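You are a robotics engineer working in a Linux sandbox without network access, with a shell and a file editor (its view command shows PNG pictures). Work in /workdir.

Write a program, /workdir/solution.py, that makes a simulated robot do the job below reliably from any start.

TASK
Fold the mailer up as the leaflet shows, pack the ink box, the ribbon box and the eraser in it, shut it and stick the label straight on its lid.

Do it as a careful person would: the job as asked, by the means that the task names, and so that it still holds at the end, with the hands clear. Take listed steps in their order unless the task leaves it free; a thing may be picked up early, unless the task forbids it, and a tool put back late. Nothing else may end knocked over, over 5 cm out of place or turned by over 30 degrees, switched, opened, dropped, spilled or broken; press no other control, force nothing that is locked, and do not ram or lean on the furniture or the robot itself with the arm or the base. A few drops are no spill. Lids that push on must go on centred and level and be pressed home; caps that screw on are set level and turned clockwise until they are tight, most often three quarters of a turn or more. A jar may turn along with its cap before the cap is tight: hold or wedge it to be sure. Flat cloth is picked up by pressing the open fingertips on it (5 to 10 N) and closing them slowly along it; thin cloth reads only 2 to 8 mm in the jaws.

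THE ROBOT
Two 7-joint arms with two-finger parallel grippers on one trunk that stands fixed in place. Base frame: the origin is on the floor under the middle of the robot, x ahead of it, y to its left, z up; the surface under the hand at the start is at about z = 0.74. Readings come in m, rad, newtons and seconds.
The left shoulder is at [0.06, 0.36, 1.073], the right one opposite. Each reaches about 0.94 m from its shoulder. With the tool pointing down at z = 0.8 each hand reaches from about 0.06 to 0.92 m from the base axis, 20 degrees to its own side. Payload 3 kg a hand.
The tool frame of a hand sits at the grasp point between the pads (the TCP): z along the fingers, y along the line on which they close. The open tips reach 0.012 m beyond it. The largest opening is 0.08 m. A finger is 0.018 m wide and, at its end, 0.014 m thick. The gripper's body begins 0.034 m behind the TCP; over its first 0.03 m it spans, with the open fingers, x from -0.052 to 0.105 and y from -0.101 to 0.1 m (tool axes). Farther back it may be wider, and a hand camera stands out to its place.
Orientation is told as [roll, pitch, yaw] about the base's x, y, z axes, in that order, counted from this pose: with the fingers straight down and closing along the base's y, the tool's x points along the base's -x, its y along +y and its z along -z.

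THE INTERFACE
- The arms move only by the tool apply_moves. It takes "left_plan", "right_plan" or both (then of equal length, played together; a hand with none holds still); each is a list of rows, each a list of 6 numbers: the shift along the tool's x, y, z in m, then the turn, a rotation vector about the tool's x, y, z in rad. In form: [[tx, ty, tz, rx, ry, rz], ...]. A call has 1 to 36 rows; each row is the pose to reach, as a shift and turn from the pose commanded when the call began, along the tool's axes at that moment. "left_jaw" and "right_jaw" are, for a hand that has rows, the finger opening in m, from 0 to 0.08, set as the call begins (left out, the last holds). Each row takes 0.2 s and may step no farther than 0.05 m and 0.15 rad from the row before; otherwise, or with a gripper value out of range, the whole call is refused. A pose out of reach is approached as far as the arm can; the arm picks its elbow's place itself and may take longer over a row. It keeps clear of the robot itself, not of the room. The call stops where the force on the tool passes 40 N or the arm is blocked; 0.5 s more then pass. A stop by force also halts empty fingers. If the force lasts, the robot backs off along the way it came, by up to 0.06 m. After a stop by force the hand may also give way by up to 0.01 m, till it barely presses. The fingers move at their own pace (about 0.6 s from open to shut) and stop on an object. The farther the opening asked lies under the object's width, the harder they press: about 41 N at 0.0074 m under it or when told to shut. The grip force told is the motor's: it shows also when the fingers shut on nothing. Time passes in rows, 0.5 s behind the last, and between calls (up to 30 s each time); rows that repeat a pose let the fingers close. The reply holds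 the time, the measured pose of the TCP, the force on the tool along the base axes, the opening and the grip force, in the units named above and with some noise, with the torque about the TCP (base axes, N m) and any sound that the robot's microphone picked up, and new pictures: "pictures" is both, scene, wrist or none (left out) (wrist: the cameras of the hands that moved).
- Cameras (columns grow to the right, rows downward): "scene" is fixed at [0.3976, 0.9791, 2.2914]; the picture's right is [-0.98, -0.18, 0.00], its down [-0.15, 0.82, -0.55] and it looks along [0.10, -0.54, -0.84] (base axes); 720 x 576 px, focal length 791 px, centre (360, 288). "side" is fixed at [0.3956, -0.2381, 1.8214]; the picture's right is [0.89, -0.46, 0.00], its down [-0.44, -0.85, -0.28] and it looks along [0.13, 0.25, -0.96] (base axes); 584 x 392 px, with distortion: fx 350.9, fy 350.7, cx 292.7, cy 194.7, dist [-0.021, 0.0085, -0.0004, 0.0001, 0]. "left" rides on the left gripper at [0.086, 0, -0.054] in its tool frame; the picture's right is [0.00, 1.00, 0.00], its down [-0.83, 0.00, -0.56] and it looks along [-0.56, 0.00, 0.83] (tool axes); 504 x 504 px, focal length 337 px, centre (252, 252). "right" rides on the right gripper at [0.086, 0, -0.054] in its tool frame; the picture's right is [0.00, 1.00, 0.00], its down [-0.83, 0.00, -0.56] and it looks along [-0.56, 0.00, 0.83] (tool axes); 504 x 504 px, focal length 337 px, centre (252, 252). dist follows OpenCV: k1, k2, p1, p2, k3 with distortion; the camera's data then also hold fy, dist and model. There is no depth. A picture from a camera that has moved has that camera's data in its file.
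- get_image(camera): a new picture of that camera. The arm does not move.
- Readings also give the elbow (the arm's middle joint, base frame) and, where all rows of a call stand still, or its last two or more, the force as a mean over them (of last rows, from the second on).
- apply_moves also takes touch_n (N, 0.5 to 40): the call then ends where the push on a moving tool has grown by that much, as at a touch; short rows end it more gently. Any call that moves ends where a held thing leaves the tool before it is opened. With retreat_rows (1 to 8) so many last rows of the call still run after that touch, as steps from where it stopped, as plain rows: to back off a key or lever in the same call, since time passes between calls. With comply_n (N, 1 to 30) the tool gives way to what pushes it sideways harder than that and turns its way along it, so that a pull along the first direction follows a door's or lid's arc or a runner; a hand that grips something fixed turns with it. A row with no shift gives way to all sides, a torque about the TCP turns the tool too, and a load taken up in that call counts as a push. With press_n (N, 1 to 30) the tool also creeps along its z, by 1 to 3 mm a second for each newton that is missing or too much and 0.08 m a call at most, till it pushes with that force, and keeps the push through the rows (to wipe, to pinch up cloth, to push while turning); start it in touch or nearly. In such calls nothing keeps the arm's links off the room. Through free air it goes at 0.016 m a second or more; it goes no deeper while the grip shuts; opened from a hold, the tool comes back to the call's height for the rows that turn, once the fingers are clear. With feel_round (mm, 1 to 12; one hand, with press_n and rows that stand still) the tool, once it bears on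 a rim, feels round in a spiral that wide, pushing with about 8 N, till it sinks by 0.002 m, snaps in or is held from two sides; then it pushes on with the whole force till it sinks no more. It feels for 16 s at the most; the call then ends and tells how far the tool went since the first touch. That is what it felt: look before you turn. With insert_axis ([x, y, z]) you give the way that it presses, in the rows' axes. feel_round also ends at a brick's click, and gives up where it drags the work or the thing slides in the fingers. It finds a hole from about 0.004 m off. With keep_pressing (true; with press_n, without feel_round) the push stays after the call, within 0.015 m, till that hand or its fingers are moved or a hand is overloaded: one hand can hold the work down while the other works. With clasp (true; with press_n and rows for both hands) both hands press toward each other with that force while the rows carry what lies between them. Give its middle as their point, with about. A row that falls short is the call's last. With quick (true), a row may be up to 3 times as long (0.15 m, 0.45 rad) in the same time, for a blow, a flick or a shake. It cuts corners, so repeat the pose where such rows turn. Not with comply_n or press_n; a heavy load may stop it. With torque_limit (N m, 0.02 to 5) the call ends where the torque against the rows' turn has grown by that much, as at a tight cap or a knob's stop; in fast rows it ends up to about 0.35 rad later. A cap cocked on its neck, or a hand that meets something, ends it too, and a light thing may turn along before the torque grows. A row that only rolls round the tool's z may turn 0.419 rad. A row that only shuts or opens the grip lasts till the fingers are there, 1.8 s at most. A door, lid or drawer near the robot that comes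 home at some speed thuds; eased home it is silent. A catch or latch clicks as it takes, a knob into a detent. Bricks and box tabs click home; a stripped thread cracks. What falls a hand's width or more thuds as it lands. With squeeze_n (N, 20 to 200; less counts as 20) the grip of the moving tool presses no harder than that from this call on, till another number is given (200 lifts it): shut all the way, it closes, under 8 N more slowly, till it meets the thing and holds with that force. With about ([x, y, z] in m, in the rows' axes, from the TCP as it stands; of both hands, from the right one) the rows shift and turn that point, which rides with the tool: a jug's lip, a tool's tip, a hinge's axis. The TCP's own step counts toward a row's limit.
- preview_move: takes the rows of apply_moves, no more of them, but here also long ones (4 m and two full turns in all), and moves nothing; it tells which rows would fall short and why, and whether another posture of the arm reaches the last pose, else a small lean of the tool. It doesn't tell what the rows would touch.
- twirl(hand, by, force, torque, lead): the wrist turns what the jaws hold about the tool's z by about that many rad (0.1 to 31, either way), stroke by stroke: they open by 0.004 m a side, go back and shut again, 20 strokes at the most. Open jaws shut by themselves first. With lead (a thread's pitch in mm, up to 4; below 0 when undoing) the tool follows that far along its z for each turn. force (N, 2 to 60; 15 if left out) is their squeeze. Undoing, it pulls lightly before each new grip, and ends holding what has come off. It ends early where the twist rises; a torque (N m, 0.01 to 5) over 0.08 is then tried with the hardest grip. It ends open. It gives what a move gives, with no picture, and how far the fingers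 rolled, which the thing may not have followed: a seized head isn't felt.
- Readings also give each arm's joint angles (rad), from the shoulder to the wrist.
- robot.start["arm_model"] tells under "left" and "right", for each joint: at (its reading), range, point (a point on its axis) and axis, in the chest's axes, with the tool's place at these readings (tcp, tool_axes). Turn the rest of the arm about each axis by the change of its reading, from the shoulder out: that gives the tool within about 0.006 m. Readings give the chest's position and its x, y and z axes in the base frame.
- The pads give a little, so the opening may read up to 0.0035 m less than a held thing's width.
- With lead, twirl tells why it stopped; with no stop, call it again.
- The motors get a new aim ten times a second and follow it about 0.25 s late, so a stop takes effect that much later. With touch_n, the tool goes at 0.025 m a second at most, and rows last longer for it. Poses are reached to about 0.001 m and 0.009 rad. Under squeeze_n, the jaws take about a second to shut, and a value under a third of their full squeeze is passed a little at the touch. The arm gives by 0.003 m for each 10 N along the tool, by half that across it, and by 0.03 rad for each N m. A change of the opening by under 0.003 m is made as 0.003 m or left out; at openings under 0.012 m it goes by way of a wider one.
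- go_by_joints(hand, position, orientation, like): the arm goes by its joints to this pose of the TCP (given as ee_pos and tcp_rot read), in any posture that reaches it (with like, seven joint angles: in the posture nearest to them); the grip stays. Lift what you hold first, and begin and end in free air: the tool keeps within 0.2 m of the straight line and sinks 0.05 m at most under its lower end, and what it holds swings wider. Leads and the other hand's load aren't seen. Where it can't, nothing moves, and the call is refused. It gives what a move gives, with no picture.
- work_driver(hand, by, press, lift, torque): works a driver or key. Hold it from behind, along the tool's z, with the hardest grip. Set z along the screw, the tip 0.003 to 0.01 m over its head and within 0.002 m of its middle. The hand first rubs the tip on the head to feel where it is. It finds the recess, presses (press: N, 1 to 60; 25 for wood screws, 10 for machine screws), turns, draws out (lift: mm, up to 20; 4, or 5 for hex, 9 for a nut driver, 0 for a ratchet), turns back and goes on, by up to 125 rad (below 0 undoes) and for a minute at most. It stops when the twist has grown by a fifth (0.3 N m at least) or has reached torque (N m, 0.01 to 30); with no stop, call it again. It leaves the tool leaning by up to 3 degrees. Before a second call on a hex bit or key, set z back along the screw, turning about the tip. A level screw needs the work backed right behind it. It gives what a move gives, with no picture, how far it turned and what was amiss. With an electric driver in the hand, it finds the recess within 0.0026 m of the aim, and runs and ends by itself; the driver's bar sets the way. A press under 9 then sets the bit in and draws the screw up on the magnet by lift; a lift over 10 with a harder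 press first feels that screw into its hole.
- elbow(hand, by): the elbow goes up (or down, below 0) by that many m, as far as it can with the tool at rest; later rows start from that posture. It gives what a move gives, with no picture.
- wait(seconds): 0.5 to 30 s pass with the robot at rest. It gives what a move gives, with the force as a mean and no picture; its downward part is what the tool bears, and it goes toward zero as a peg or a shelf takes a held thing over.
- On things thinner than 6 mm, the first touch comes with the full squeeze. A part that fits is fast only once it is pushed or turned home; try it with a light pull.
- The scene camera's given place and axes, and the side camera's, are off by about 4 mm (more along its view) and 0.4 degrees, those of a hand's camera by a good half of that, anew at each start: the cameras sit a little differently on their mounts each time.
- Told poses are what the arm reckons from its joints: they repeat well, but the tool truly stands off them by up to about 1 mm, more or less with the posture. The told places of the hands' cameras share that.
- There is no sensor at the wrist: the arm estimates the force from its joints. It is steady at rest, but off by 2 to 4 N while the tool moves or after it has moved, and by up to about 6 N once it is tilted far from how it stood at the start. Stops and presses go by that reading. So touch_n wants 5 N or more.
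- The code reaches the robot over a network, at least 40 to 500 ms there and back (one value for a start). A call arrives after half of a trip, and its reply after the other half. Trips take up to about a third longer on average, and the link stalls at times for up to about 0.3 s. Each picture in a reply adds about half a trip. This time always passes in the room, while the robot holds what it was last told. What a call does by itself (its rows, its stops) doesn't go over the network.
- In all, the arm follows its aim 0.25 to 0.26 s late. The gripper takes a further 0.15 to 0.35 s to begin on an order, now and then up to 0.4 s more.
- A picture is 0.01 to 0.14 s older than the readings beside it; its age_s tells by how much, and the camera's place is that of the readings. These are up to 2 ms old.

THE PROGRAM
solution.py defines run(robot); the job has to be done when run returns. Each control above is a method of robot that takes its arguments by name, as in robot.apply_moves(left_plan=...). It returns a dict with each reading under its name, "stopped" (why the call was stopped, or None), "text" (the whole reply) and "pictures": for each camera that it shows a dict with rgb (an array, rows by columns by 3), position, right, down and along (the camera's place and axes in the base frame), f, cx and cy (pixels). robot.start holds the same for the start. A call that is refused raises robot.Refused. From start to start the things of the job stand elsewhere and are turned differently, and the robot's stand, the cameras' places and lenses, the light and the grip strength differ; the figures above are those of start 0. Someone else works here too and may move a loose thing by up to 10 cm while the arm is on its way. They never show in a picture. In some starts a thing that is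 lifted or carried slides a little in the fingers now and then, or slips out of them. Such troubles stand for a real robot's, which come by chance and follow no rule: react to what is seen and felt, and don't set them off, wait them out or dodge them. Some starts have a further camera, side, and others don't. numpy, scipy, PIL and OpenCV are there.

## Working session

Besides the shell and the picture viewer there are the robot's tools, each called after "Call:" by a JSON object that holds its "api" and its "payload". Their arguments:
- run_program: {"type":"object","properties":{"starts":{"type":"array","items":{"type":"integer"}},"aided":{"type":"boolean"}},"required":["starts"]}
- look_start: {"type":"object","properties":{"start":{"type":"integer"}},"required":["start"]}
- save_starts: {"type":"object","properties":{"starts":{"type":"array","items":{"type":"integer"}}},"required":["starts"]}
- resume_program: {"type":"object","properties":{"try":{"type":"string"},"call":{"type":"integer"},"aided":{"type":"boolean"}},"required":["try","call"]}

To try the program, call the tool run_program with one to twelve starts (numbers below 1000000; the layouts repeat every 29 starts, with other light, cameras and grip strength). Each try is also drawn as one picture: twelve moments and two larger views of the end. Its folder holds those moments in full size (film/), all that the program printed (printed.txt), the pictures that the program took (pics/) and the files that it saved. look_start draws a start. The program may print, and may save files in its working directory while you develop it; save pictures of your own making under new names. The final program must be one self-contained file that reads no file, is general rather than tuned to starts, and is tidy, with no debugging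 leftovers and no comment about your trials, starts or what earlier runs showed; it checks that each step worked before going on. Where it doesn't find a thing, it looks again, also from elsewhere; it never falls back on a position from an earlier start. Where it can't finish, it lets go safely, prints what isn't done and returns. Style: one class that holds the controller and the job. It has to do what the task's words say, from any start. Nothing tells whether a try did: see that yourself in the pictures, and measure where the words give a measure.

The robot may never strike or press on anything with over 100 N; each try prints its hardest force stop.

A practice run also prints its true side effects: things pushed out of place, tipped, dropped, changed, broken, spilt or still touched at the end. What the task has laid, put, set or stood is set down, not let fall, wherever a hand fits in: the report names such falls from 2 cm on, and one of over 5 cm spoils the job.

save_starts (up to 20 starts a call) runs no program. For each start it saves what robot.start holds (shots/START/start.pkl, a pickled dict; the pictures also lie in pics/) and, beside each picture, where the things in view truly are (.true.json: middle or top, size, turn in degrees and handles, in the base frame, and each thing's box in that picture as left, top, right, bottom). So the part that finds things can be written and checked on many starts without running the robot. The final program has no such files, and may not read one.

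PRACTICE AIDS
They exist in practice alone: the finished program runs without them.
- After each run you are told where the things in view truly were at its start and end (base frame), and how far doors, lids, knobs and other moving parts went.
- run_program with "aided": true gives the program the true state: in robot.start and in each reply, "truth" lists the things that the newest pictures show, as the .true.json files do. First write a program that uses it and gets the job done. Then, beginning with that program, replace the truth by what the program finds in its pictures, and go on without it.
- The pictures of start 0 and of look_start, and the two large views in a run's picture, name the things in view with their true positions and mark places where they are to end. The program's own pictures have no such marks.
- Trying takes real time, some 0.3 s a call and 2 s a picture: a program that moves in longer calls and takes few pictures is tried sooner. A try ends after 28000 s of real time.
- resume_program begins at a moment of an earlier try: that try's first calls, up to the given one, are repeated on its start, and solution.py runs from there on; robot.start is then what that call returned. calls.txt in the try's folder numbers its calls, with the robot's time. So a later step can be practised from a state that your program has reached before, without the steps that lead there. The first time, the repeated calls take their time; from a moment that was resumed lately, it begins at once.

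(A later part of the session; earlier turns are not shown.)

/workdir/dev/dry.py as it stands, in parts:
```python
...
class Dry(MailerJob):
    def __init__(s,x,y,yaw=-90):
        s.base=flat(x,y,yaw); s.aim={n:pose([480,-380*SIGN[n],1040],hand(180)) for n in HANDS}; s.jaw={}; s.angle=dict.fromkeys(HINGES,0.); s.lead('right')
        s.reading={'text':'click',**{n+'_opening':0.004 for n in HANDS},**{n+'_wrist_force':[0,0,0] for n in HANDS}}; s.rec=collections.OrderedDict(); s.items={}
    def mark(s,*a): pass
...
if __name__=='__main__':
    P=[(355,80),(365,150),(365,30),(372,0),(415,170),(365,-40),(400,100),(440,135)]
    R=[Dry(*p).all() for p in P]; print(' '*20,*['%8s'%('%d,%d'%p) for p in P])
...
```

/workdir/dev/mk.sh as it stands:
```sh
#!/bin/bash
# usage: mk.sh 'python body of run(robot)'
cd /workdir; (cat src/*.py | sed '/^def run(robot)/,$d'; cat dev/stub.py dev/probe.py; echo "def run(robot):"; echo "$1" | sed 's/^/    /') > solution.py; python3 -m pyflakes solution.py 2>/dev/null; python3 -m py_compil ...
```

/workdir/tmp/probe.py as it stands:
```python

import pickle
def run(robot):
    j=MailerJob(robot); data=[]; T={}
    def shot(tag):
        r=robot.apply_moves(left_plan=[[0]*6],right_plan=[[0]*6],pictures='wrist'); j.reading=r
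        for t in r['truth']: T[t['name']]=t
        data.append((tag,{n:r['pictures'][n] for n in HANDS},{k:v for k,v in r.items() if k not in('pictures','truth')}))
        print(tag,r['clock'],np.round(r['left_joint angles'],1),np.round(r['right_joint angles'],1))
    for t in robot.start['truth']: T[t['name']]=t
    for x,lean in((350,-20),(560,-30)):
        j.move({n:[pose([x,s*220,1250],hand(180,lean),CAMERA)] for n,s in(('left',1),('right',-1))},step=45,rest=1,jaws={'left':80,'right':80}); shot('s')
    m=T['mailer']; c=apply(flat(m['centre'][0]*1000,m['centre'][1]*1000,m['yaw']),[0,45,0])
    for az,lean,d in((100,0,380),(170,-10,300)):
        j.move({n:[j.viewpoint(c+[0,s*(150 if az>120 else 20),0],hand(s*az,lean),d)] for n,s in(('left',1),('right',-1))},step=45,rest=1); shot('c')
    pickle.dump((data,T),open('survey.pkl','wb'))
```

```bash
cd /workdir/dev; sed -i "s/s.items={}$/s.items={}; s.creased=set()/; s/P=\[(355,80),(365,150)/P=[(355,80),(376,150)/" dry.py; python3 dry.py; cat pl.py; grep -n "def dev" -A32 stub.py
```

```text
                       355,80  376,150   365,30    372,0  415,170  365,-40  400,100  440,135
fold_front R               31      103       -6      -26      138      -60       71      122
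fold_back L                22      -11       67       95       10      125       39       49
crease_front L             40        9       85      113       32      141       59       71
fold_ears L                 3      -16       38       58       13       73       29       49
hold_front R               55      118       34       25      159        3      102      156
hold_front L              -18      -13        7       25       17       39       22       52
pinch_front L               6      -12       46       72       18       97       32       53
fold_inner R               45      106       27       20      148       -0       93      146
steady_back L             -23      -29        7       28        5       40        9       36
tip_lid_back L              2       15       24       42       52       54       40       76
fold_inner L              -19       -4        3       20       36       32       22       60
fold_lid_flaps R           61      129       30       15      169      -14      105      158
fold_tuck R                63      131       34       19      171      -10      108      161
import sys,pickle,glob,numpy as np
src=''.join(open(f).read() for f in sorted(glob.glob('/workdir/src/*.py'))); exec(src)
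def job(run,n=None):
    f=sorted(glob.glob('/workdir/runs/%s/state_%s.pkl'%(run,n or '*')),key=lambda x:int(x.split('_')[-1][:-4]))[-1]
    j=MailerJob.__new__(MailerJob); j.__dict__.update(pickle.load(open(f,'rb'))); j.mark=lambda *a:None; return j
62:def dev(robot,stages,resume=None,check=False):
63-    spy=Spy(robot); spy.check=check; j=MailerJob(spy); spy.job=j
64-    if resume:
65-        import glob
66-        S=pickle.load(open(glob.glob('/workdir/runs/%s/state_%d.pkl'%resume)[0],'rb')); j.__dict__.update({k:v for k,v in S.items() if v is not None}); spy.n=resume[1]
67-    mf=open('marks.txt','w')
68-    sv=j.overview
69-    def overview(*a):
70-        V=sv(*a); pickle.dump(([{k:v for k,v in w.items() if k in('hand','told','f','cx','cy')} for w in V],spy.T),open('views_%d.pkl'%spy.n,'wb')); return V
71-    dv=j.develop
72:    def develop(name,pic):
73-        pickle.dump((name,pic,{k:v for k,v in j.reading.items() if k!='pictures'},{k:v for k,v in j.__dict__.items() if k in('base','angle','mount','grey','brown','items')},spy.now),open('look_%03d_%s.pkl'%(spy.n,name),'wb')); return dv(name,pic)
74-    j.develop=develop
75-    def mark(tag):
76-        pickle.dump({k:v for k,v in j.__dict__.items() if k not in('robot','reading') and not callable(v)},open('state_%d.pkl'%spy.n,'wb'))
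77-        print(f'[{spy.n}] {j.reading["clock"]:.0f}s',tag,spy.line(j.reading,()),flush=True,file=mf)
78-    fl=j.find_label
79-    def find_label(): spy.lab=True; fl()
80-    j.find_label=find_label
81-    en=j.ensure
82-    def ensure(*a,**k): en(*a,**k); mark('ok')
83-    j.ensure=ensure
84-    j.mark=mark; j.spy=lambda: spy
85-    for st in stages:
86-        try: (st(j) if callable(st) else eval('j.'+st))
87-        except RuntimeError as e: print('FAILED',st,e); mark('fail'); break
88-        mark(st if isinstance(st,str) else st.__name__)
```

```bash
cd /workdir; dev/mk.sh 'dev(robot,["work()"])'
```

```text
(no output)
```

Call:
{"api": "run_program", "payload": {"starts": [55,32,35,72,39,34,29,36,40,42,45,47], "aided": true}}

```text
start 55: the program ran to its end; ended at 1332 s after 650 calls; force stops 3, the hardest at 49 N; side effects: none; picture: runs/116_start55/film.png
truly, at the start (base frame, m): mailer middle [0.333, 0.085, 0.741], turned -101.0 degrees; ink box middle [0.45, 0.395, 0.749], turned 92.0 degrees; mailer inside top [0.337, 0.085, 0.743], turned -101.0 degrees; ribbon box middle [0.617, 0.31, 0.748], turned -163.0 degrees; eraser middle [0.339, -0.237, 0.748], turned 115.0 degrees; label middle [0.522, -0.169, 0.799], turned -93.0 degrees; label feeder middle [0.559, -0.172, 0.775], turned -93.0 degrees; mailer tuck flap middle [0.562, 0.039, 0.741], turned to -0.0 degrees (shut 90.0, open 0.0); mailer right lid wing middle [0.468, -0.047, 0.741], turned to 0.0 degrees (shut 90.0, open 0.0); mailer left inner wall middle [0.37, 0.267, 0.741], turned to -0.0 degrees (shut 90.0, open 0.0); mailer lid middle [0.488, 0.054, 0.741], turned to -0.0 degrees (shut 90.0, open 0.0); mailer left wall top middle [0.364, 0.236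, 0.741], turned to -0.0 degrees (shut 90.0, open 0.0); mailer left back ear middle [0.432, 0.18, 0.741], turned to 0.0 degrees (shut 90.0, open 0.0); mailer left outer wall middle [0.357, 0.205, 0.741], turned to -0.0 degrees (shut 90.0, open 0.0); mailer left lid wing middle [0.509, 0.154, 0.741], turned to 0.0 degrees (shut 90.0, open 0.0); mailer right back ear middle [0.388, -0.04, 0.741], turned to 0.0 degrees (shut 90.0, open 0.0)
truly, at the end (base frame, m): mailer middle [0.43, 0.221, 0.741], turned -88.0 degrees; ink box middle [0.431, 0.263, 0.752], turned -176.0 degrees; mailer inside top [0.434, 0.222, 0.743], turned -88.0 degrees; ribbon box middle [0.438, 0.182, 0.751], turned -177.0 degrees; eraser middle [0.436, 0.22, 0.751], turned 3.0 degrees; label middle [0.432, 0.202, 0.798], turned -87.0 degrees; label feeder middle [0.559, -0.172, 0.775], turned -93.0 degrees; mailer left wall top middle [0.426, 0.312, 0.799], turned to 88.3 degrees (shut 90.0, open 0.0); mailer left outer wall middle [0.426, 0.315, 0.77], turned to 89.5 degrees (shut 90.0, open 0.0); mailer left back ear middle [0.455, 0.313, 0.768], turned to 89.4 degrees (shut 90.0, open 0.0); mailer left inner wall middle [0.427, 0.308, 0.771], turned to 91.0 degrees (shut 90.0, open 0.0); mailer left lid wing middle [0.428, 0.299, 0.776], turned to 103.3 degrees (shut 90.0, open 0.0); mailer left front ear middle [0.397, 0.31, 0.769], turned to 89.4 degrees (shut 90.0, open 0.0)
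truly, parts that move: mailer tuck flap turns from 90 (shut) to 0 (open) degrees: -0 at the start, -2.5 to 112.8 on the way, 88 at the end; mailer right lid wing turns from 90 (shut) to 0 (open) degrees: 0 at the start, -0.4 to 172 on the way, 91.2 at the end; mailer left inner wall turns from 90 (shut) to 0 (open) degrees: -0 at the start, -0 to 154.4 on the way, 91 at the end; mailer lid turns from 90 (shut) to 0 (open) degrees: -0 at the start, -57.4 to 91.5 on the way, 91.5 at the end; mailer left wall top turns from 90 (shut) to 0 (open) degrees: -0 at the start, -0.5 to 90.4 on the way, 88.3 at the end; mailer left back ear turns from 90 (shut) to 0 (open) degrees: 0 at the start, -0.5 to 148.6 on the way, 89.4 at the end; mailer left outer wall turns from 90 (shut) to 0 (open) degrees: -0 at the start, -0 to 90.5 on the way, 89.5 at the end; mailer left lid wing turns from 90 (shut) to 0 (open) degrees: 0 at the start, 0 to 172 on the way, 103.3 at the end
trouble: a pose is out of reach
trouble: stopped in row 6 (right hand): the force on the tool passed its limit at 49 N (the readings are from after the stop); the commanded pose is now the measured one
trouble: a pose is out of reach
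trouble: the ink box has slipped out
done

start 32: the program ran to its end; ended at 1178 s after 581 calls; force stops 0; side effects: none; picture: runs/116_start32/film.png
truly, at the start (base frame, m): mailer middle [0.555, 0.04, 0.741], turned -76.0 degrees; ink box middle [0.466, 0.297, 0.749], turned -122.0 degrees; mailer inside top [0.558, 0.041, 0.743], turned -76.0 degrees; ribbon box middle [0.593, 0.362, 0.748], turned 146.0 degrees; eraser middle [0.466, -0.362, 0.748], turned -115.0 degrees; label middle [0.744, -0.151, 0.799], turned -110.0 degrees; mailer left inner wall middle [0.511, 0.219, 0.741], turned to -0.0 degrees (shut 90.0, open 0.0); mailer left wall top middle [0.518, 0.189, 0.741], turned to -0.0 degrees (shut 90.0, open 0.0); mailer left outer wall middle [0.526, 0.158, 0.741], turned to -0.0 degrees (shut 90.0, open 0.0); mailer left front ear middle [0.452, 0.13, 0.741], turned to -0.0 degrees (shut 90.0, open 0.0); mailer left back ear middle [0.604, 0.168, 0.741], turned to 0.0 degrees (shut 90.0, open 0.0); mailer right inner wall middle [0.598, -0.14, 0.741], turned to -0.0 degrees (shut 90.0, open 0.0); mailer front wall middle [0.477, 0.021, 0.741], turned to 0.0 degrees (shut 90.0, open 0.0); mailer left lid wing middle [0.685, 0.177, 0.741], turned to 0.0 degrees (shut 90.0, open 0.0); mailer right wall top middle [0.591, -0.11, 0.741], turned to -0.0 degrees (shut 90.0, open 0.0); mailer back wall middle [0.632, 0.059, 0.741], turned to -0.0 degrees (shut 90.0, open 0.0)
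truly, at the end (base frame, m): mailer middle [0.546, 0.159, 0.741], turned -81.0 degrees; ink box middle [0.544, 0.2, 0.752], turned -170.0 degrees; mailer inside top [0.55, 0.16, 0.743], turned -81.0 degrees; ribbon box middle [0.554, 0.116, 0.751], turned -171.0 degrees; eraser middle [0.554, 0.158, 0.751], turned -170.0 degrees; label middle [0.549, 0.138, 0.798], turned -80.0 degrees; mailer left wall top middle [0.531, 0.248, 0.799], turned to 86.8 degrees (shut 90.0, open 0.0); mailer left outer wall middle [0.53, 0.251, 0.77], turned to 89.5 degrees (shut 90.0, open 0.0); mailer left front ear middle [0.502, 0.243, 0.769], turned to 89.4 degrees (shut 90.0, open 0.0); mailer left inner wall middle [0.531, 0.244, 0.771], turned to 92.5 degrees (shut 90.0, open 0.0); mailer left back ear middle [0.559, 0.252, 0.768], turned to 89.4 degrees (shut 90.0, open 0.0); mailer left lid wing middle [0.534, 0.235, 0.776], turned to 103.3 degrees (shut 90.0, open 0.0)
truly, parts that move: mailer left inner wall turns from 90 (shut) to 0 (open) degrees: -0 at the start, -0 to 154.6 on the way, 92.5 at the end; mailer left wall top turns from 90 (shut) to 0 (open) degrees: -0 at the start, -1.7 to 89.6 on the way, 86.8 at the end; mailer left outer wall turns from 90 (shut) to 0 (open) degrees: -0 at the start, -0 to 90.5 on the way, 89.5 at the end; mailer left front ear turns from 90 (shut) to 0 (open) degrees: -0 at the start, -34.2 to 147.7 on the way, 89.4 at the end; mailer left back ear turns from 90 (shut) to 0 (open) degrees: 0 at the start, 0 to 146.5 on the way, 89.4 at the end; mailer right inner wall turns from 90 (shut) to 0 (open) degrees: -0 at the start, -0.1 to 154.4 on the way, 93.1 at the end; mailer front wall turns from 90 (shut) to 0 (open) degrees: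 0 at the start, 0 to 150.9 on the way, 89.3 at the end; mailer left lid wing turns from 90 (shut) to 0 (open) degrees: 0 at the start, 0 to 172 on the way, 103.3 at the end
trouble: nothing was felt where the card should be
done

start 35: the program ran to its end; ended at 1163 s after 579 calls; force stops 0; side effects: none; picture: runs/116_start35/film.png
truly, at the start (base frame, m): mailer middle [0.475, -0.048, 0.741], turned -80.0 degrees; ink box middle [0.675, 0.277, 0.749], turned 176.0 degrees; mailer inside top [0.479, -0.047, 0.743], turned -80.0 degrees; ribbon box middle [0.636, 0.174, 0.748], turned -150.0 degrees; eraser middle [0.39, -0.411, 0.748], turned -149.0 degrees; label middle [0.484, -0.345, 0.799], turned -122.0 degrees; label feeder middle [0.515, -0.365, 0.775], turned -122.0 degrees; mailer right inner wall middle [0.509, -0.229, 0.741], turned to -0.0 degrees (shut 90.0, open 0.0); mailer right wall top middle [0.503, -0.199, 0.741], turned to -0.0 degrees (shut 90.0, open 0.0); mailer left inner wall middle [0.442, 0.134, 0.741], turned to -0.0 degrees (shut 90.0, open 0.0); mailer left back ear middle [0.532, 0.077, 0.741], turned to 0.0 degrees (shut 90.0, open 0.0); mailer left wall top middle [0.447, 0.104, 0.741], turned to -0.0 degrees (shut 90.0, open 0.0); mailer left outer wall middle [0.453, 0.072, 0.741], turned to -0.0 degrees (shut 90.0, open 0.0); mailer right outer wall middle [0.497, -0.168, 0.741], turned to -0.0 degrees (shut 90.0, open 0.0); mailer right back ear middle [0.573, -0.144, 0.741], turned to 0.0 degrees (shut 90.0, open 0.0); mailer left lid wing middle [0.613, 0.082, 0.741], turned to 0.0 degrees (shut 90.0, open 0.0)
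truly, at the end (base frame, m): mailer middle [0.488, 0.183, 0.741], turned -87.0 degrees; ink box middle [0.492, 0.223, 0.752], turned -176.0 degrees; mailer inside top [0.492, 0.183, 0.743], turned -87.0 degrees; ribbon box middle [0.493, 0.141, 0.751], turned -177.0 degrees; eraser middle [0.491, 0.182, 0.751], turned -176.0 degrees; label middle [0.491, 0.163, 0.798], turned -87.0 degrees; label feeder middle [0.515, -0.365, 0.775], turned -122.0 degrees; mailer left wall top middle [0.483, 0.273, 0.799], turned to 87.7 degrees (shut 90.0, open 0.0); mailer left outer wall middle [0.483, 0.277, 0.77], turned to 89.5 degrees (shut 90.0, open 0.0); mailer left back ear middle [0.512, 0.275, 0.768], turned to 89.4 degrees (shut 90.0, open 0.0); mailer left inner wall middle [0.483, 0.27, 0.771], turned to 91.5 degrees (shut 90.0, open 0.0); mailer left front ear middle [0.454, 0.272, 0.769], turned to 89.4 degrees (shut 90.0, open 0.0); mailer left lid wing middle [0.485, 0.26, 0.776], turned to 103.3 degrees (shut 90.0, open 0.0)
truly, parts that move: mailer right inner wall turns from 90 (shut) to 0 (open) degrees: -0 at the start, -0.1 to 154.5 on the way, 92.4 at the end; mailer right wall top turns from 90 (shut) to 0 (open) degrees: -0 at the start, -0.5 to 89.5 on the way, 86.9 at the end; mailer left inner wall turns from 90 (shut) to 0 (open) degrees: -0 at the start, -0 to 154.4 on the way, 91.5 at the end; mailer left back ear turns from 90 (shut) to 0 (open) degrees: 0 at the start, -1.4 to 147.6 on the way, 89.4 at the end; mailer left wall top turns from 90 (shut) to 0 (open) degrees: -0 at the start, -0.5 to 89.8 on the way, 87.7 at the end; mailer left outer wall turns from 90 (shut) to 0 (open) degrees: -0 at the start, -0 to 90.4 on the way, 89.5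 at the end; mailer right outer wall turns from 90 (shut) to 0 (open) degrees: -0 at the start, -0.1 to 90.5 on the way, 89.5 at the end; mailer right back ear turns from 90 (shut) to 0 (open) degrees: 0 at the start, -1.6 to 145.9 on the way, 89.4 at the end
done

start 72: the program ran to its end; ended at 1310 s after 598 calls; force stops 0; side effects: none; picture: runs/116_start72/film.png
truly, at the start (base frame, m): mailer middle [0.488, 0.113, 0.741], turned 155.0 degrees; ink box middle [0.525, 0.386, 0.749], turned -8.0 degrees; mailer inside top [0.486, 0.109, 0.743], turned 155.0 degrees; ribbon box middle [0.374, 0.342, 0.748], turned 57.0 degrees; eraser middle [0.431, -0.217, 0.748], turned 18.0 degrees; label middle [0.549, -0.191, 0.799], turned -124.0 degrees; mailer right front ear middle [0.419, 0.232, 0.741], turned to -0.0 degrees (shut 90.0, open 0.0); mailer front wall middle [0.521, 0.185, 0.741], turned to 0.0 degrees (shut 90.0, open 0.0); label feeder middle [0.58, -0.212, 0.775], turned -124.0 degrees; mailer right outer wall middle [0.377, 0.165, 0.741], turned to -0.0 degrees (shut 90.0, open 0.0); mailer right wall top middle [0.348, 0.178, 0.741], turned to -0.0 degrees (shut 90.0, open 0.0); mailer right inner wall middle [0.32, 0.191, 0.741], turned to -0.0 degrees (shut 90.0, open 0.0); mailer left front ear middle [0.623, 0.137, 0.741], turned to -0.0 degrees (shut 90.0, open 0.0); leaflet middle [0.853, -0.007, 0.873], turned -92.0 degrees; mailer right back ear middle [0.353, 0.09, 0.741], turned to 0.0 degrees (shut 90.0, open 0.0); mailer left lid wing middle [0.513, -0.074, 0.741], turned to 0.0 degrees (shut 90.0, open 0.0)
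truly, at the end (base frame, m): mailer middle [0.447, 0.152, 0.741], turned -82.0 degrees; ink box middle [0.442, 0.194, 0.752], turned 8.0 degrees; mailer inside top [0.451, 0.153, 0.743], turned -82.0 degrees; ribbon box middle [0.454, 0.108, 0.751], turned 8.0 degrees; eraser middle [0.452, 0.15, 0.751], turned 8.0 degrees; label middle [0.451, 0.134, 0.798], turned -82.0 degrees; label feeder middle [0.58, -0.212, 0.775], turned -124.0 degrees; mailer left wall top middle [0.434, 0.242, 0.799], turned to 89.0 degrees (shut 90.0, open 0.0); mailer left back ear middle [0.462, 0.245, 0.768], turned to 89.4 degrees (shut 90.0, open 0.0); mailer left outer wall middle [0.434, 0.245, 0.77], turned to 89.5 degrees (shut 90.0, open 0.0); mailer left inner wall middle [0.435, 0.238, 0.771], turned to 90.3 degrees (shut 90.0, open 0.0); mailer left lid wing middle [0.437, 0.229, 0.776], turned to 103.3 degrees (shut 90.0, open 0.0); mailer left front ear middle [0.405, 0.237, 0.769], turned to 89.4 degrees (shut 90.0, open 0.0)
truly, parts that move: mailer right front ear turns from 90 (shut) to 0 (open) degrees: -0 at the start, -31.9 to 146.8 on the way, 89.4 at the end; mailer front wall turns from 90 (shut) to 0 (open) degrees: 0 at the start, 0 to 150.2 on the way, 89.3 at the end; mailer right outer wall turns from 90 (shut) to 0 (open) degrees: -0 at the start, -0 to 90.5 on the way, 89.5 at the end; mailer right wall top turns from 90 (shut) to 0 (open) degrees: -0 at the start, -1.5 to 89.2 on the way, 86.1 at the end; mailer right inner wall turns from 90 (shut) to 0 (open) degrees: -0 at the start, -0.1 to 154.6 on the way, 93.2 at the end; mailer left front ear turns from 90 (shut) to 0 (open) degrees: -0 at the start, -31.9 to 147.8 on the way, 89.4 at the end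; mailer right back ear turns from 90 (shut) to 0 (open) degrees: 0 at the start, -1.1 to 146.7 on the way, 89.4 at the end; mailer left lid wing turns from 90 (shut) to 0 (open) degrees: 0 at the start, 0 to 172 on the way, 103.3 at the end
trouble: nothing was felt where the card should be
done

start 39: the program ran to its end; ended at 1198 s after 566 calls; force stops 0; side effects: none; picture: runs/116_start39/film.png
truly, at the start (base frame, m): mailer middle [0.545, 0.076, 0.741], turned 171.0 degrees; ink box middle [0.402, 0.272, 0.749], turned -20.0 degrees; mailer inside top [0.544, 0.072, 0.743], turned 171.0 degrees; ribbon box middle [0.539, 0.277, 0.748], turned -94.0 degrees; eraser middle [0.421, -0.369, 0.748], turned 63.0 degrees; label middle [0.693, -0.199, 0.799], turned -120.0 degrees; label feeder middle [0.726, -0.218, 0.775], turned -120.0 degrees; mailer left lid wing middle [0.62, -0.098, 0.741], turned to 0.0 degrees (shut 90.0, open 0.0); mailer tuck flap middle [0.507, -0.154, 0.741], turned to -0.0 degrees (shut 90.0, open 0.0); mailer left back ear middle [0.643, -0.02, 0.741], turned to 0.0 degrees (shut 90.0, open 0.0); mailer lid middle [0.519, -0.081, 0.741], turned to -0.0 degrees (shut 90.0, open 0.0); mailer back wall middle [0.532, -0.003, 0.741], turned to -0.0 degrees (shut 90.0, open 0.0); mailer right front ear middle [0.447, 0.172, 0.741], turned to -0.0 degrees (shut 90.0, open 0.0); mailer front wall middle [0.558, 0.155, 0.741], turned to 0.0 degrees (shut 90.0, open 0.0); mailer left wall top middle [0.696, 0.051, 0.741], turned to -0.0 degrees (shut 90.0, open 0.0); mailer left outer wall middle [0.665, 0.056, 0.741], turned to -0.0 degrees (shut 90.0, open 0.0)
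truly, at the end (base frame, m): mailer middle [0.5, 0.12, 0.741], turned -86.0 degrees; ink box middle [0.503, 0.162, 0.752], turned 4.0 degrees; mailer inside top [0.504, 0.12, 0.743], turned -86.0 degrees; ribbon box middle [0.504, 0.077, 0.751], turned 5.0 degrees; eraser middle [0.504, 0.119, 0.751], turned 4.0 degrees; label middle [0.503, 0.098, 0.798], turned -86.0 degrees; mailer left wall top middle [0.494, 0.21, 0.799], turned to 87.0 degrees (shut 90.0, open 0.0); mailer left outer wall middle [0.493, 0.213, 0.77], turned to 89.5 degrees (shut 90.0, open 0.0); mailer left back ear middle [0.522, 0.212, 0.768], turned to 89.4 degrees (shut 90.0, open 0.0); mailer left inner wall middle [0.494, 0.206, 0.771], turned to 92.2 degrees (shut 90.0, open 0.0); mailer left front ear middle [0.464, 0.208, 0.769], turned to 89.4 degrees (shut 90.0, open 0.0); mailer left lid wing middle [0.496, 0.197, 0.776], turned to 103.2 degrees (shut 90.0, open 0.0); label feeder middle [0.726, -0.218, 0.775], turned -120.0 degrees
truly, parts that move: mailer left lid wing turns from 90 (shut) to 0 (open) degrees: 0 at the start, 0 to 172 on the way, 103.2 at the end; mailer tuck flap turns from 90 (shut) to 0 (open) degrees: -0 at the start, -2.5 to 113.1 on the way, 88 at the end; mailer left back ear turns from 90 (shut) to 0 (open) degrees: 0 at the start, -1.1 to 147.8 on the way, 89.4 at the end; mailer lid turns from 90 (shut) to 0 (open) degrees: -0 at the start, -57.6 to 91.5 on the way, 91.5 at the end; mailer back wall turns from 90 (shut) to 0 (open) degrees: -0 at the start, -0 to 91.3 on the way, 91.2 at the end; mailer right front ear turns from 90 (shut) to 0 (open) degrees: -0 at the start, -34.1 to 145.9 on the way, 89.4 at the end; mailer front wall turns from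 90 (shut) to 0 (open) degrees: 0 at the start, 0 to 150.9 on the way, 89.3 at the end; mailer left wall top turns from 90 (shut) to 0 (open) degrees: -0 at the start, -1.5 to 89.9 on the way, 87 at the end
done

start 34: the program ran to its end; ended at 706 s after 351 calls; force stops 2, the hardest at 45 N; side effects: none; picture: runs/116_start34/film.png
truly, at the start (base frame, m): mailer middle [0.343, 0.099, 0.741], turned -89.0 degrees; ink box middle [0.6, 0.305, 0.749], turned 147.0 degrees; mailer inside top [0.347, 0.099, 0.743], turned -89.0 degrees; ribbon box middle [0.447, 0.388, 0.748], turned -24.0 degrees; eraser middle [0.38, -0.286, 0.748], turned -8.0 degrees; label middle [0.559, -0.169, 0.799], turned -73.0 degrees; label feeder middle [0.595, -0.158, 0.775], turned -73.0 degrees; leaflet middle [0.782, 0.029, 0.873], turned -88.0 degrees; mailer left lid wing middle [0.501, 0.204, 0.741], turned to 0.0 degrees (shut 90.0, open 0.0); mailer left back ear middle [0.42, 0.213, 0.741], turned to 0.0 degrees (shut 90.0, open 0.0); mailer left inner wall middle [0.341, 0.284, 0.741], turned to -0.0 degrees (shut 90.0, open 0.0); mailer left wall top middle [0.341, 0.253, 0.741], turned to -0.0 degrees (shut 90.0, open 0.0); mailer right lid wing middle [0.503, -0.001, 0.741], turned to 0.0 degrees (shut 90.0, open 0.0); mailer left outer wall middle [0.342, 0.221, 0.741], turned to -0.0 degrees (shut 90.0, open 0.0); mailer tuck flap middle [0.576, 0.102, 0.741], turned to -0.0 degrees (shut 90.0, open 0.0); mailer lid middle [0.501, 0.101, 0.741], turned to -0.0 degrees (shut 90.0, open 0.0)
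truly, at the end (base frame, m): mailer middle [0.35, 0.235, 0.786], turned -89.0 degrees; ink box middle [0.599, 0.381, 0.749], turned 146.0 degrees; mailer inside top [0.353, 0.235, 0.783], turned -89.0 degrees; ribbon box middle [0.5, 0.42, 0.748], turned -25.0 degrees; eraser middle [0.38, -0.286, 0.748], turned -8.0 degrees; label middle [0.559, -0.169, 0.799], turned -73.0 degrees; mailer left front ear middle [0.354, 0.331, 0.832], turned to 75.5 degrees (shut 90.0, open 0.0); mailer right inner wall middle [0.407, 0.109, 0.82], turned to 81.3 degrees (shut 90.0, open 0.0); mailer right front ear middle [0.359, 0.147, 0.832], turned to 94.7 degrees (shut 90.0, open 0.0); mailer right wall top middle [0.386, 0.096, 0.806], turned to 1.5 degrees (shut 90.0, open 0.0); mailer right outer wall middle [0.368, 0.12, 0.795], turned to 39.9 degrees (shut 90.0, open 0.0); mailer front wall middle [0.343, 0.235, 0.849], turned to 78.5 degrees (shut 90.0, open 0.0); mailer left wall top middle [0.346, 0.389, 0.786], turned to 0.7 degrees (shut 90.0, open 0.0); mailer left outer wall middle [0.347, 0.357, 0.786], turned to 0.1 degrees (shut 90.0, open 0.0); mailer left inner wall middle [0.346, 0.42, 0.786], turned to 0.5 degrees (shut 90.0, open 0.0); mailer left back ear middle [0.402, 0.331, 0.764], turned to 77.4 degrees (shut 90.0, open 0.0)
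truly, parts that move: mailer left lid wing turns from 90 (shut) to 0 (open) degrees: 0 at the start, 0 to 0 on the way, 0 at the end; mailer left back ear turns from 90 (shut) to 0 (open) degrees: 0 at the start, -1.1 to 146.9 on the way, 77.4 at the end; mailer left inner wall turns from 90 (shut) to 0 (open) degrees: -0 at the start, -0 to 0.5 on the way, 0.5 at the end; mailer left wall top turns from 90 (shut) to 0 (open) degrees: -0 at the start, -0.4 to 0.8 on the way, 0.7 at the end; mailer right lid wing turns from 90 (shut) to 0 (open) degrees: 0 at the start, 0 to 0 on the way, -0 at the end; mailer left outer wall turns from 90 (shut) to 0 (open) degrees: -0 at the start, -0 to 2.5 on the way, 0.1 at the end; mailer tuck flap turns from 90 (shut) to 0 (open) degrees: -0 at the start, -0 to 8.1 on the way, 1.2 at the end; mailer lid turns from 90 (shut) to 0 (open) degrees: -0 at the start, -0 to 35.4 on the way, 14.3 at the end
trouble: a pose is out of reach
trouble: a pose is out of reach
trouble: a pose is out of reach
trouble: stopped in row 13 (right hand): the force on the tool passed its limit at 45 N (the readings are from after the stop); the commanded pose is now the measured one
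trouble: a pose is out of reach
trouble: the mailer does not look as it should
trouble: the mailer does not look as it should
not done: roll sides, pack items, shut lid, stick label

start 29: the program ran to its end; ended at 1126 s after 534 calls; force stops 0; side effects: none; picture: runs/116_start29/film.png
truly, at the start (base frame, m): mailer middle [0.45, -0.005, 0.741], turned -80.0 degrees; ink box middle [0.532, 0.395, 0.749], turned -47.0 degrees; mailer inside top [0.454, -0.004, 0.743], turned -80.0 degrees; ribbon box middle [0.711, 0.155, 0.748], turned -104.0 degrees; eraser middle [0.529, -0.412, 0.748], turned 136.0 degrees; label middle [0.637, -0.274, 0.799], turned -115.0 degrees; mailer left back ear middle [0.509, 0.119, 0.741], turned to 0.0 degrees (shut 90.0, open 0.0); mailer left lid wing middle [0.59, 0.123, 0.741], turned to 0.0 degrees (shut 90.0, open 0.0); mailer left wall top middle [0.425, 0.147, 0.741], turned to -0.0 degrees (shut 90.0, open 0.0); mailer left inner wall middle [0.42, 0.177, 0.741], turned to -0.0 degrees (shut 90.0, open 0.0); mailer left outer wall middle [0.43, 0.116, 0.741], turned to -0.0 degrees (shut 90.0, open 0.0); mailer back wall middle [0.529, 0.008, 0.741], turned to -0.0 degrees (shut 90.0, open 0.0); mailer lid middle [0.607, 0.021, 0.741], turned to -0.0 degrees (shut 90.0, open 0.0); label feeder middle [0.671, -0.29, 0.775], turned -115.0 degrees; mailer left front ear middle [0.354, 0.093, 0.741], turned to -0.0 degrees (shut 90.0, open 0.0); mailer tuck flap middle [0.68, 0.034, 0.741], turned to -0.0 degrees (shut 90.0, open 0.0)
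truly, at the end (base frame, m): mailer middle [0.5, 0.058, 0.741], turned -89.0 degrees; ink box middle [0.5, 0.098, 0.752], turned 2.0 degrees; mailer inside top [0.504, 0.058, 0.743], turned -89.0 degrees; ribbon box middle [0.498, 0.012, 0.751], turned 0.0 degrees; eraser middle [0.508, 0.051, 0.751], turned -178.0 degrees; label middle [0.502, 0.038, 0.798], turned -89.0 degrees; label feeder middle [0.671, -0.29, 0.775], turned -115.0 degrees; mailer left wall top middle [0.498, 0.148, 0.799], turned to 87.6 degrees (shut 90.0, open 0.0); mailer left outer wall middle [0.498, 0.151, 0.77], turned to 89.5 degrees (shut 90.0, open 0.0); mailer left front ear middle [0.469, 0.147, 0.769], turned to 89.4 degrees (shut 90.0, open 0.0); mailer left inner wall middle [0.498, 0.144, 0.771], turned to 91.7 degrees (shut 90.0, open 0.0); mailer left back ear middle [0.527, 0.149, 0.768], turned to 89.4 degrees (shut 90.0, open 0.0); mailer left lid wing middle [0.499, 0.135, 0.776], turned to 103.3 degrees (shut 90.0, open 0.0); mailer right wall top middle [0.502, -0.032, 0.799], turned to 87.9 degrees (shut 90.0, open 0.0); mailer right outer wall middle [0.502, -0.036, 0.77], turned to 89.5 degrees (shut 90.0, open 0.0); mailer right front ear middle [0.473, -0.033, 0.769], turned to 89.4 degrees (shut 90.0, open 0.0)
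truly, parts that move: mailer left back ear turns from 90 (shut) to 0 (open) degrees: 0 at the start, -1 to 145.7 on the way, 89.4 at the end; mailer left lid wing turns from 90 (shut) to 0 (open) degrees: 0 at the start, 0 to 172 on the way, 103.3 at the end; mailer left wall top turns from 90 (shut) to 0 (open) degrees: -0 at the start, -0.5 to 90.1 on the way, 87.6 at the end; mailer left inner wall turns from 90 (shut) to 0 (open) degrees: -0 at the start, -0 to 154.3 on the way, 91.7 at the end; mailer left outer wall turns from 90 (shut) to 0 (open) degrees: -0 at the start, -0 to 90.5 on the way, 89.5 at the end; mailer back wall turns from 90 (shut) to 0 (open) degrees: -0 at the start, -0 to 91.3 on the way, 91.2 at the end; mailer lid turns from 90 (shut) to 0 (open) degrees: -0 at the start, -57.6 to 91.5 on the way, 91.5 at the end; mailer left front ear turns from 90 (shut) to 0 (open) degrees: -0 at the start, -40.7 to 149.7 on the way, 89.4 at the end
done

start 36: the program ran to its end; ended at 1253 s after 563 calls; force stops 1, the hardest at 40 N; side effects: none; picture: runs/116_start36/film.png
truly, at the start (base frame, m): mailer middle [0.363, 0.064, 0.741], turned -100.0 degrees; ink box middle [0.329, 0.321, 0.749], turned 30.0 degrees; mailer inside top [0.366, 0.064, 0.743], turned -100.0 degrees; ribbon box middle [0.566, 0.289, 0.748], turned -138.0 degrees; eraser middle [0.325, -0.27, 0.748], turned 105.0 degrees; label middle [0.449, -0.319, 0.799], turned -118.0 degrees; label feeder middle [0.482, -0.337, 0.775], turned -118.0 degrees; leaflet middle [0.835, -0.105, 0.873], turned -77.0 degrees; mailer left back ear middle [0.46, 0.161, 0.741], turned to 0.0 degrees (shut 90.0, open 0.0); mailer left inner wall middle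 [0.395, 0.246, 0.741], turned to -0.0 degrees (shut 90.0, open 0.0); mailer left lid wing middle [0.537, 0.138, 0.741], turned to 0.0 degrees (shut 90.0, open 0.0); mailer left wall top middle [0.389, 0.216, 0.741], turned to -0.0 degrees (shut 90.0, open 0.0); mailer left outer wall middle [0.384, 0.185, 0.741], turned to -0.0 degrees (shut 90.0, open 0.0); mailer back wall middle [0.441, 0.05, 0.741], turned to -0.0 degrees (shut 90.0, open 0.0); mailer left front ear middle [0.305, 0.189, 0.741], turned to -0.0 degrees (shut 90.0, open 0.0); mailer lid middle [0.519, 0.037, 0.741], turned to -0.0 degrees (shut 90.0, open 0.0)
truly, at the end (base frame, m): mailer middle [0.398, 0.045, 0.741], turned -84.0 degrees; ink box middle [0.398, 0.085, 0.752], turned 5.0 degrees; mailer inside top [0.402, 0.045, 0.743], turned -84.0 degrees; ribbon box middle [0.402, 0.002, 0.751], turned -175.0 degrees; eraser middle [0.401, 0.04, 0.751], turned 7.0 degrees; label middle [0.4, 0.027, 0.798], turned -84.0 degrees; label feeder middle [0.482, -0.337, 0.775], turned -118.0 degrees; mailer left wall top middle [0.389, 0.135, 0.799], turned to 87.8 degrees (shut 90.0, open 0.0); mailer left back ear middle [0.417, 0.137, 0.768], turned to 89.4 degrees (shut 90.0, open 0.0); mailer left outer wall middle [0.388, 0.138, 0.77], turned to 89.5 degrees (shut 90.0, open 0.0); mailer left inner wall middle [0.389, 0.131, 0.771], turned to 91.5 degrees (shut 90.0, open 0.0); mailer left lid wing middle [0.391, 0.122, 0.776], turned to 103.2 degrees (shut 90.0, open 0.0); mailer left front ear middle [0.359, 0.131, 0.769], turned to 89.4 degrees (shut 90.0, open 0.0); mailer right wall top middle [0.407, -0.045, 0.799], turned to 86.7 degrees (shut 90.0, open 0.0); mailer right outer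 wall middle [0.408, -0.048, 0.77], turned to 89.5 degrees (shut 90.0, open 0.0); mailer right back ear middle [0.436, -0.042, 0.768], turned to 89.4 degrees (shut 90.0, open 0.0)
truly, parts that move: mailer left back ear turns from 90 (shut) to 0 (open) degrees: 0 at the start, -0.5 to 147.5 on the way, 89.4 at the end; mailer left inner wall turns from 90 (shut) to 0 (open) degrees: -0 at the start, -0 to 154.5 on the way, 91.5 at the end; mailer left lid wing turns from 90 (shut) to 0 (open) degrees: 0 at the start, 0 to 172 on the way, 103.2 at the end; mailer left wall top turns from 90 (shut) to 0 (open) degrees: -0 at the start, -1.6 to 90.2 on the way, 87.8 at the end; mailer left outer wall turns from 90 (shut) to 0 (open) degrees: -0 at the start, -0 to 90.5 on the way, 89.5 at the end; mailer back wall turns from 90 (shut) to 0 (open) degrees: -0 at the start, -0 to 91.3 on the way, 91.2 at the end; mailer left front ear turns from 90 (shut) to 0 (open) degrees: -0 at the start, -33.8 to 146 on the way, 89.4 at the end; mailer lid turns from 90 (shut) to 0 (open) degrees: -0 at the start, -58.1 to 91.5 on the way, 91.5 at the end
done

start 40: the program ran to its end; ended at 1344 s after 604 calls; force stops 0; side effects: none; picture: runs/116_start40/film.png
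truly, at the start (base frame, m): mailer middle [0.528, -0.016, 0.741], turned 81.0 degrees; ink box middle [0.431, 0.269, 0.749], turned -32.0 degrees; mailer inside top [0.524, -0.016, 0.743], turned 81.0 degrees; ribbon box middle [0.548, 0.263, 0.748], turned -162.0 degrees; eraser middle [0.477, -0.301, 0.748], turned -165.0 degrees; label middle [0.698, -0.284, 0.799], turned -116.0 degrees; mailer right inner wall middle [0.558, 0.166, 0.741], turned to -0.0 degrees (shut 90.0, open 0.0); mailer right wall top middle [0.553, 0.136, 0.741], turned to -0.0 degrees (shut 90.0, open 0.0); mailer left inner wall middle [0.498, -0.199, 0.741], turned to -0.0 degrees (shut 90.0, open 0.0); mailer right outer wall middle [0.548, 0.104, 0.741], turned to -0.0 degrees (shut 90.0, open 0.0); mailer left wall top middle [0.503, -0.168, 0.741], turned to -0.0 degrees (shut 90.0, open 0.0); mailer right front ear middle [0.624, 0.082, 0.741], turned to -0.0 degrees (shut 90.0, open 0.0); mailer left outer wall middle [0.508, -0.137, 0.741], turned to -0.0 degrees (shut 90.0, open 0.0); mailer left back ear middle [0.432, -0.114, 0.741], turned to 0.0 degrees (shut 90.0, open 0.0); mailer right back ear middle [0.469, 0.107, 0.741], turned to 0.0 degrees (shut 90.0, open 0.0); mailer left front ear middle [0.587, -0.14, 0.741], turned to -0.0 degrees (shut 90.0, open 0.0)
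truly, at the end (base frame, m): mailer middle [0.508, 0.032, 0.741], turned -88.0 degrees; ink box middle [0.51, 0.073, 0.752], turned 3.0 degrees; mailer inside top [0.512, 0.032, 0.743], turned -88.0 degrees; ribbon box middle [0.509, -0.011, 0.751], turned -179.0 degrees; eraser middle [0.516, 0.031, 0.751], turned -178.0 degrees; label middle [0.509, 0.012, 0.798], turned -88.0 degrees; mailer left wall top middle [0.505, 0.122, 0.799], turned to 87.8 degrees (shut 90.0, open 0.0); label feeder middle [0.732, -0.301, 0.775], turned -116.0 degrees; mailer left outer wall middle [0.505, 0.126, 0.77], turned to 89.5 degrees (shut 90.0, open 0.0); mailer left front ear middle [0.475, 0.121, 0.769], turned to 89.4 degrees (shut 90.0, open 0.0); mailer left inner wall middle [0.505, 0.118, 0.771], turned to 91.4 degrees (shut 90.0, open 0.0); mailer left back ear middle [0.533, 0.123, 0.768], turned to 89.4 degrees (shut 90.0, open 0.0); mailer left lid wing middle [0.506, 0.109, 0.776], turned to 103.2 degrees (shut 90.0, open 0.0); mailer right wall top middle [0.512, -0.058, 0.799], turned to 86.6 degrees (shut 90.0, open 0.0); mailer right outer wall middle [0.512, -0.061, 0.77], turned to 89.5 degrees (shut 90.0, open 0.0); mailer right front ear middle [0.482, -0.059, 0.769], turned to 89.4 degrees (shut 90.0, open 0.0)
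truly, parts that move: mailer right inner wall turns from 90 (shut) to 0 (open) degrees: -0 at the start, -0.1 to 154.5 on the way, 92.7 at the end; mailer right wall top turns from 90 (shut) to 0 (open) degrees: -0 at the start, -0.7 to 89.8 on the way, 86.6 at the end; mailer left inner wall turns from 90 (shut) to 0 (open) degrees: -0 at the start, -0 to 154.4 on the way, 91.4 at the end; mailer right outer wall turns from 90 (shut) to 0 (open) degrees: -0 at the start, -0.2 to 90.5 on the way, 89.5 at the end; mailer left wall top turns from 90 (shut) to 0 (open) degrees: -0 at the start, -0.4 to 91.8 on the way, 87.8 at the end; mailer right front ear turns from 90 (shut) to 0 (open) degrees: -0 at the start, -34.9 to 146.6 on the way, 89.4 at the end; mailer left outer wall turns from 90 (shut) to 0 (open) degrees: -0 at the start, -0 to 90.5 on the way, 89.5 at the end; mailer left back ear turns from 90 (shut) to 0 (open) degrees: 0 at the start, -1.4 to 149.2 on the way, 89.4 at the end
done

start 42: the program ran to its end; ended at 1155 s after 565 calls; force stops 0; side effects: none; picture: runs/116_start42/film.png
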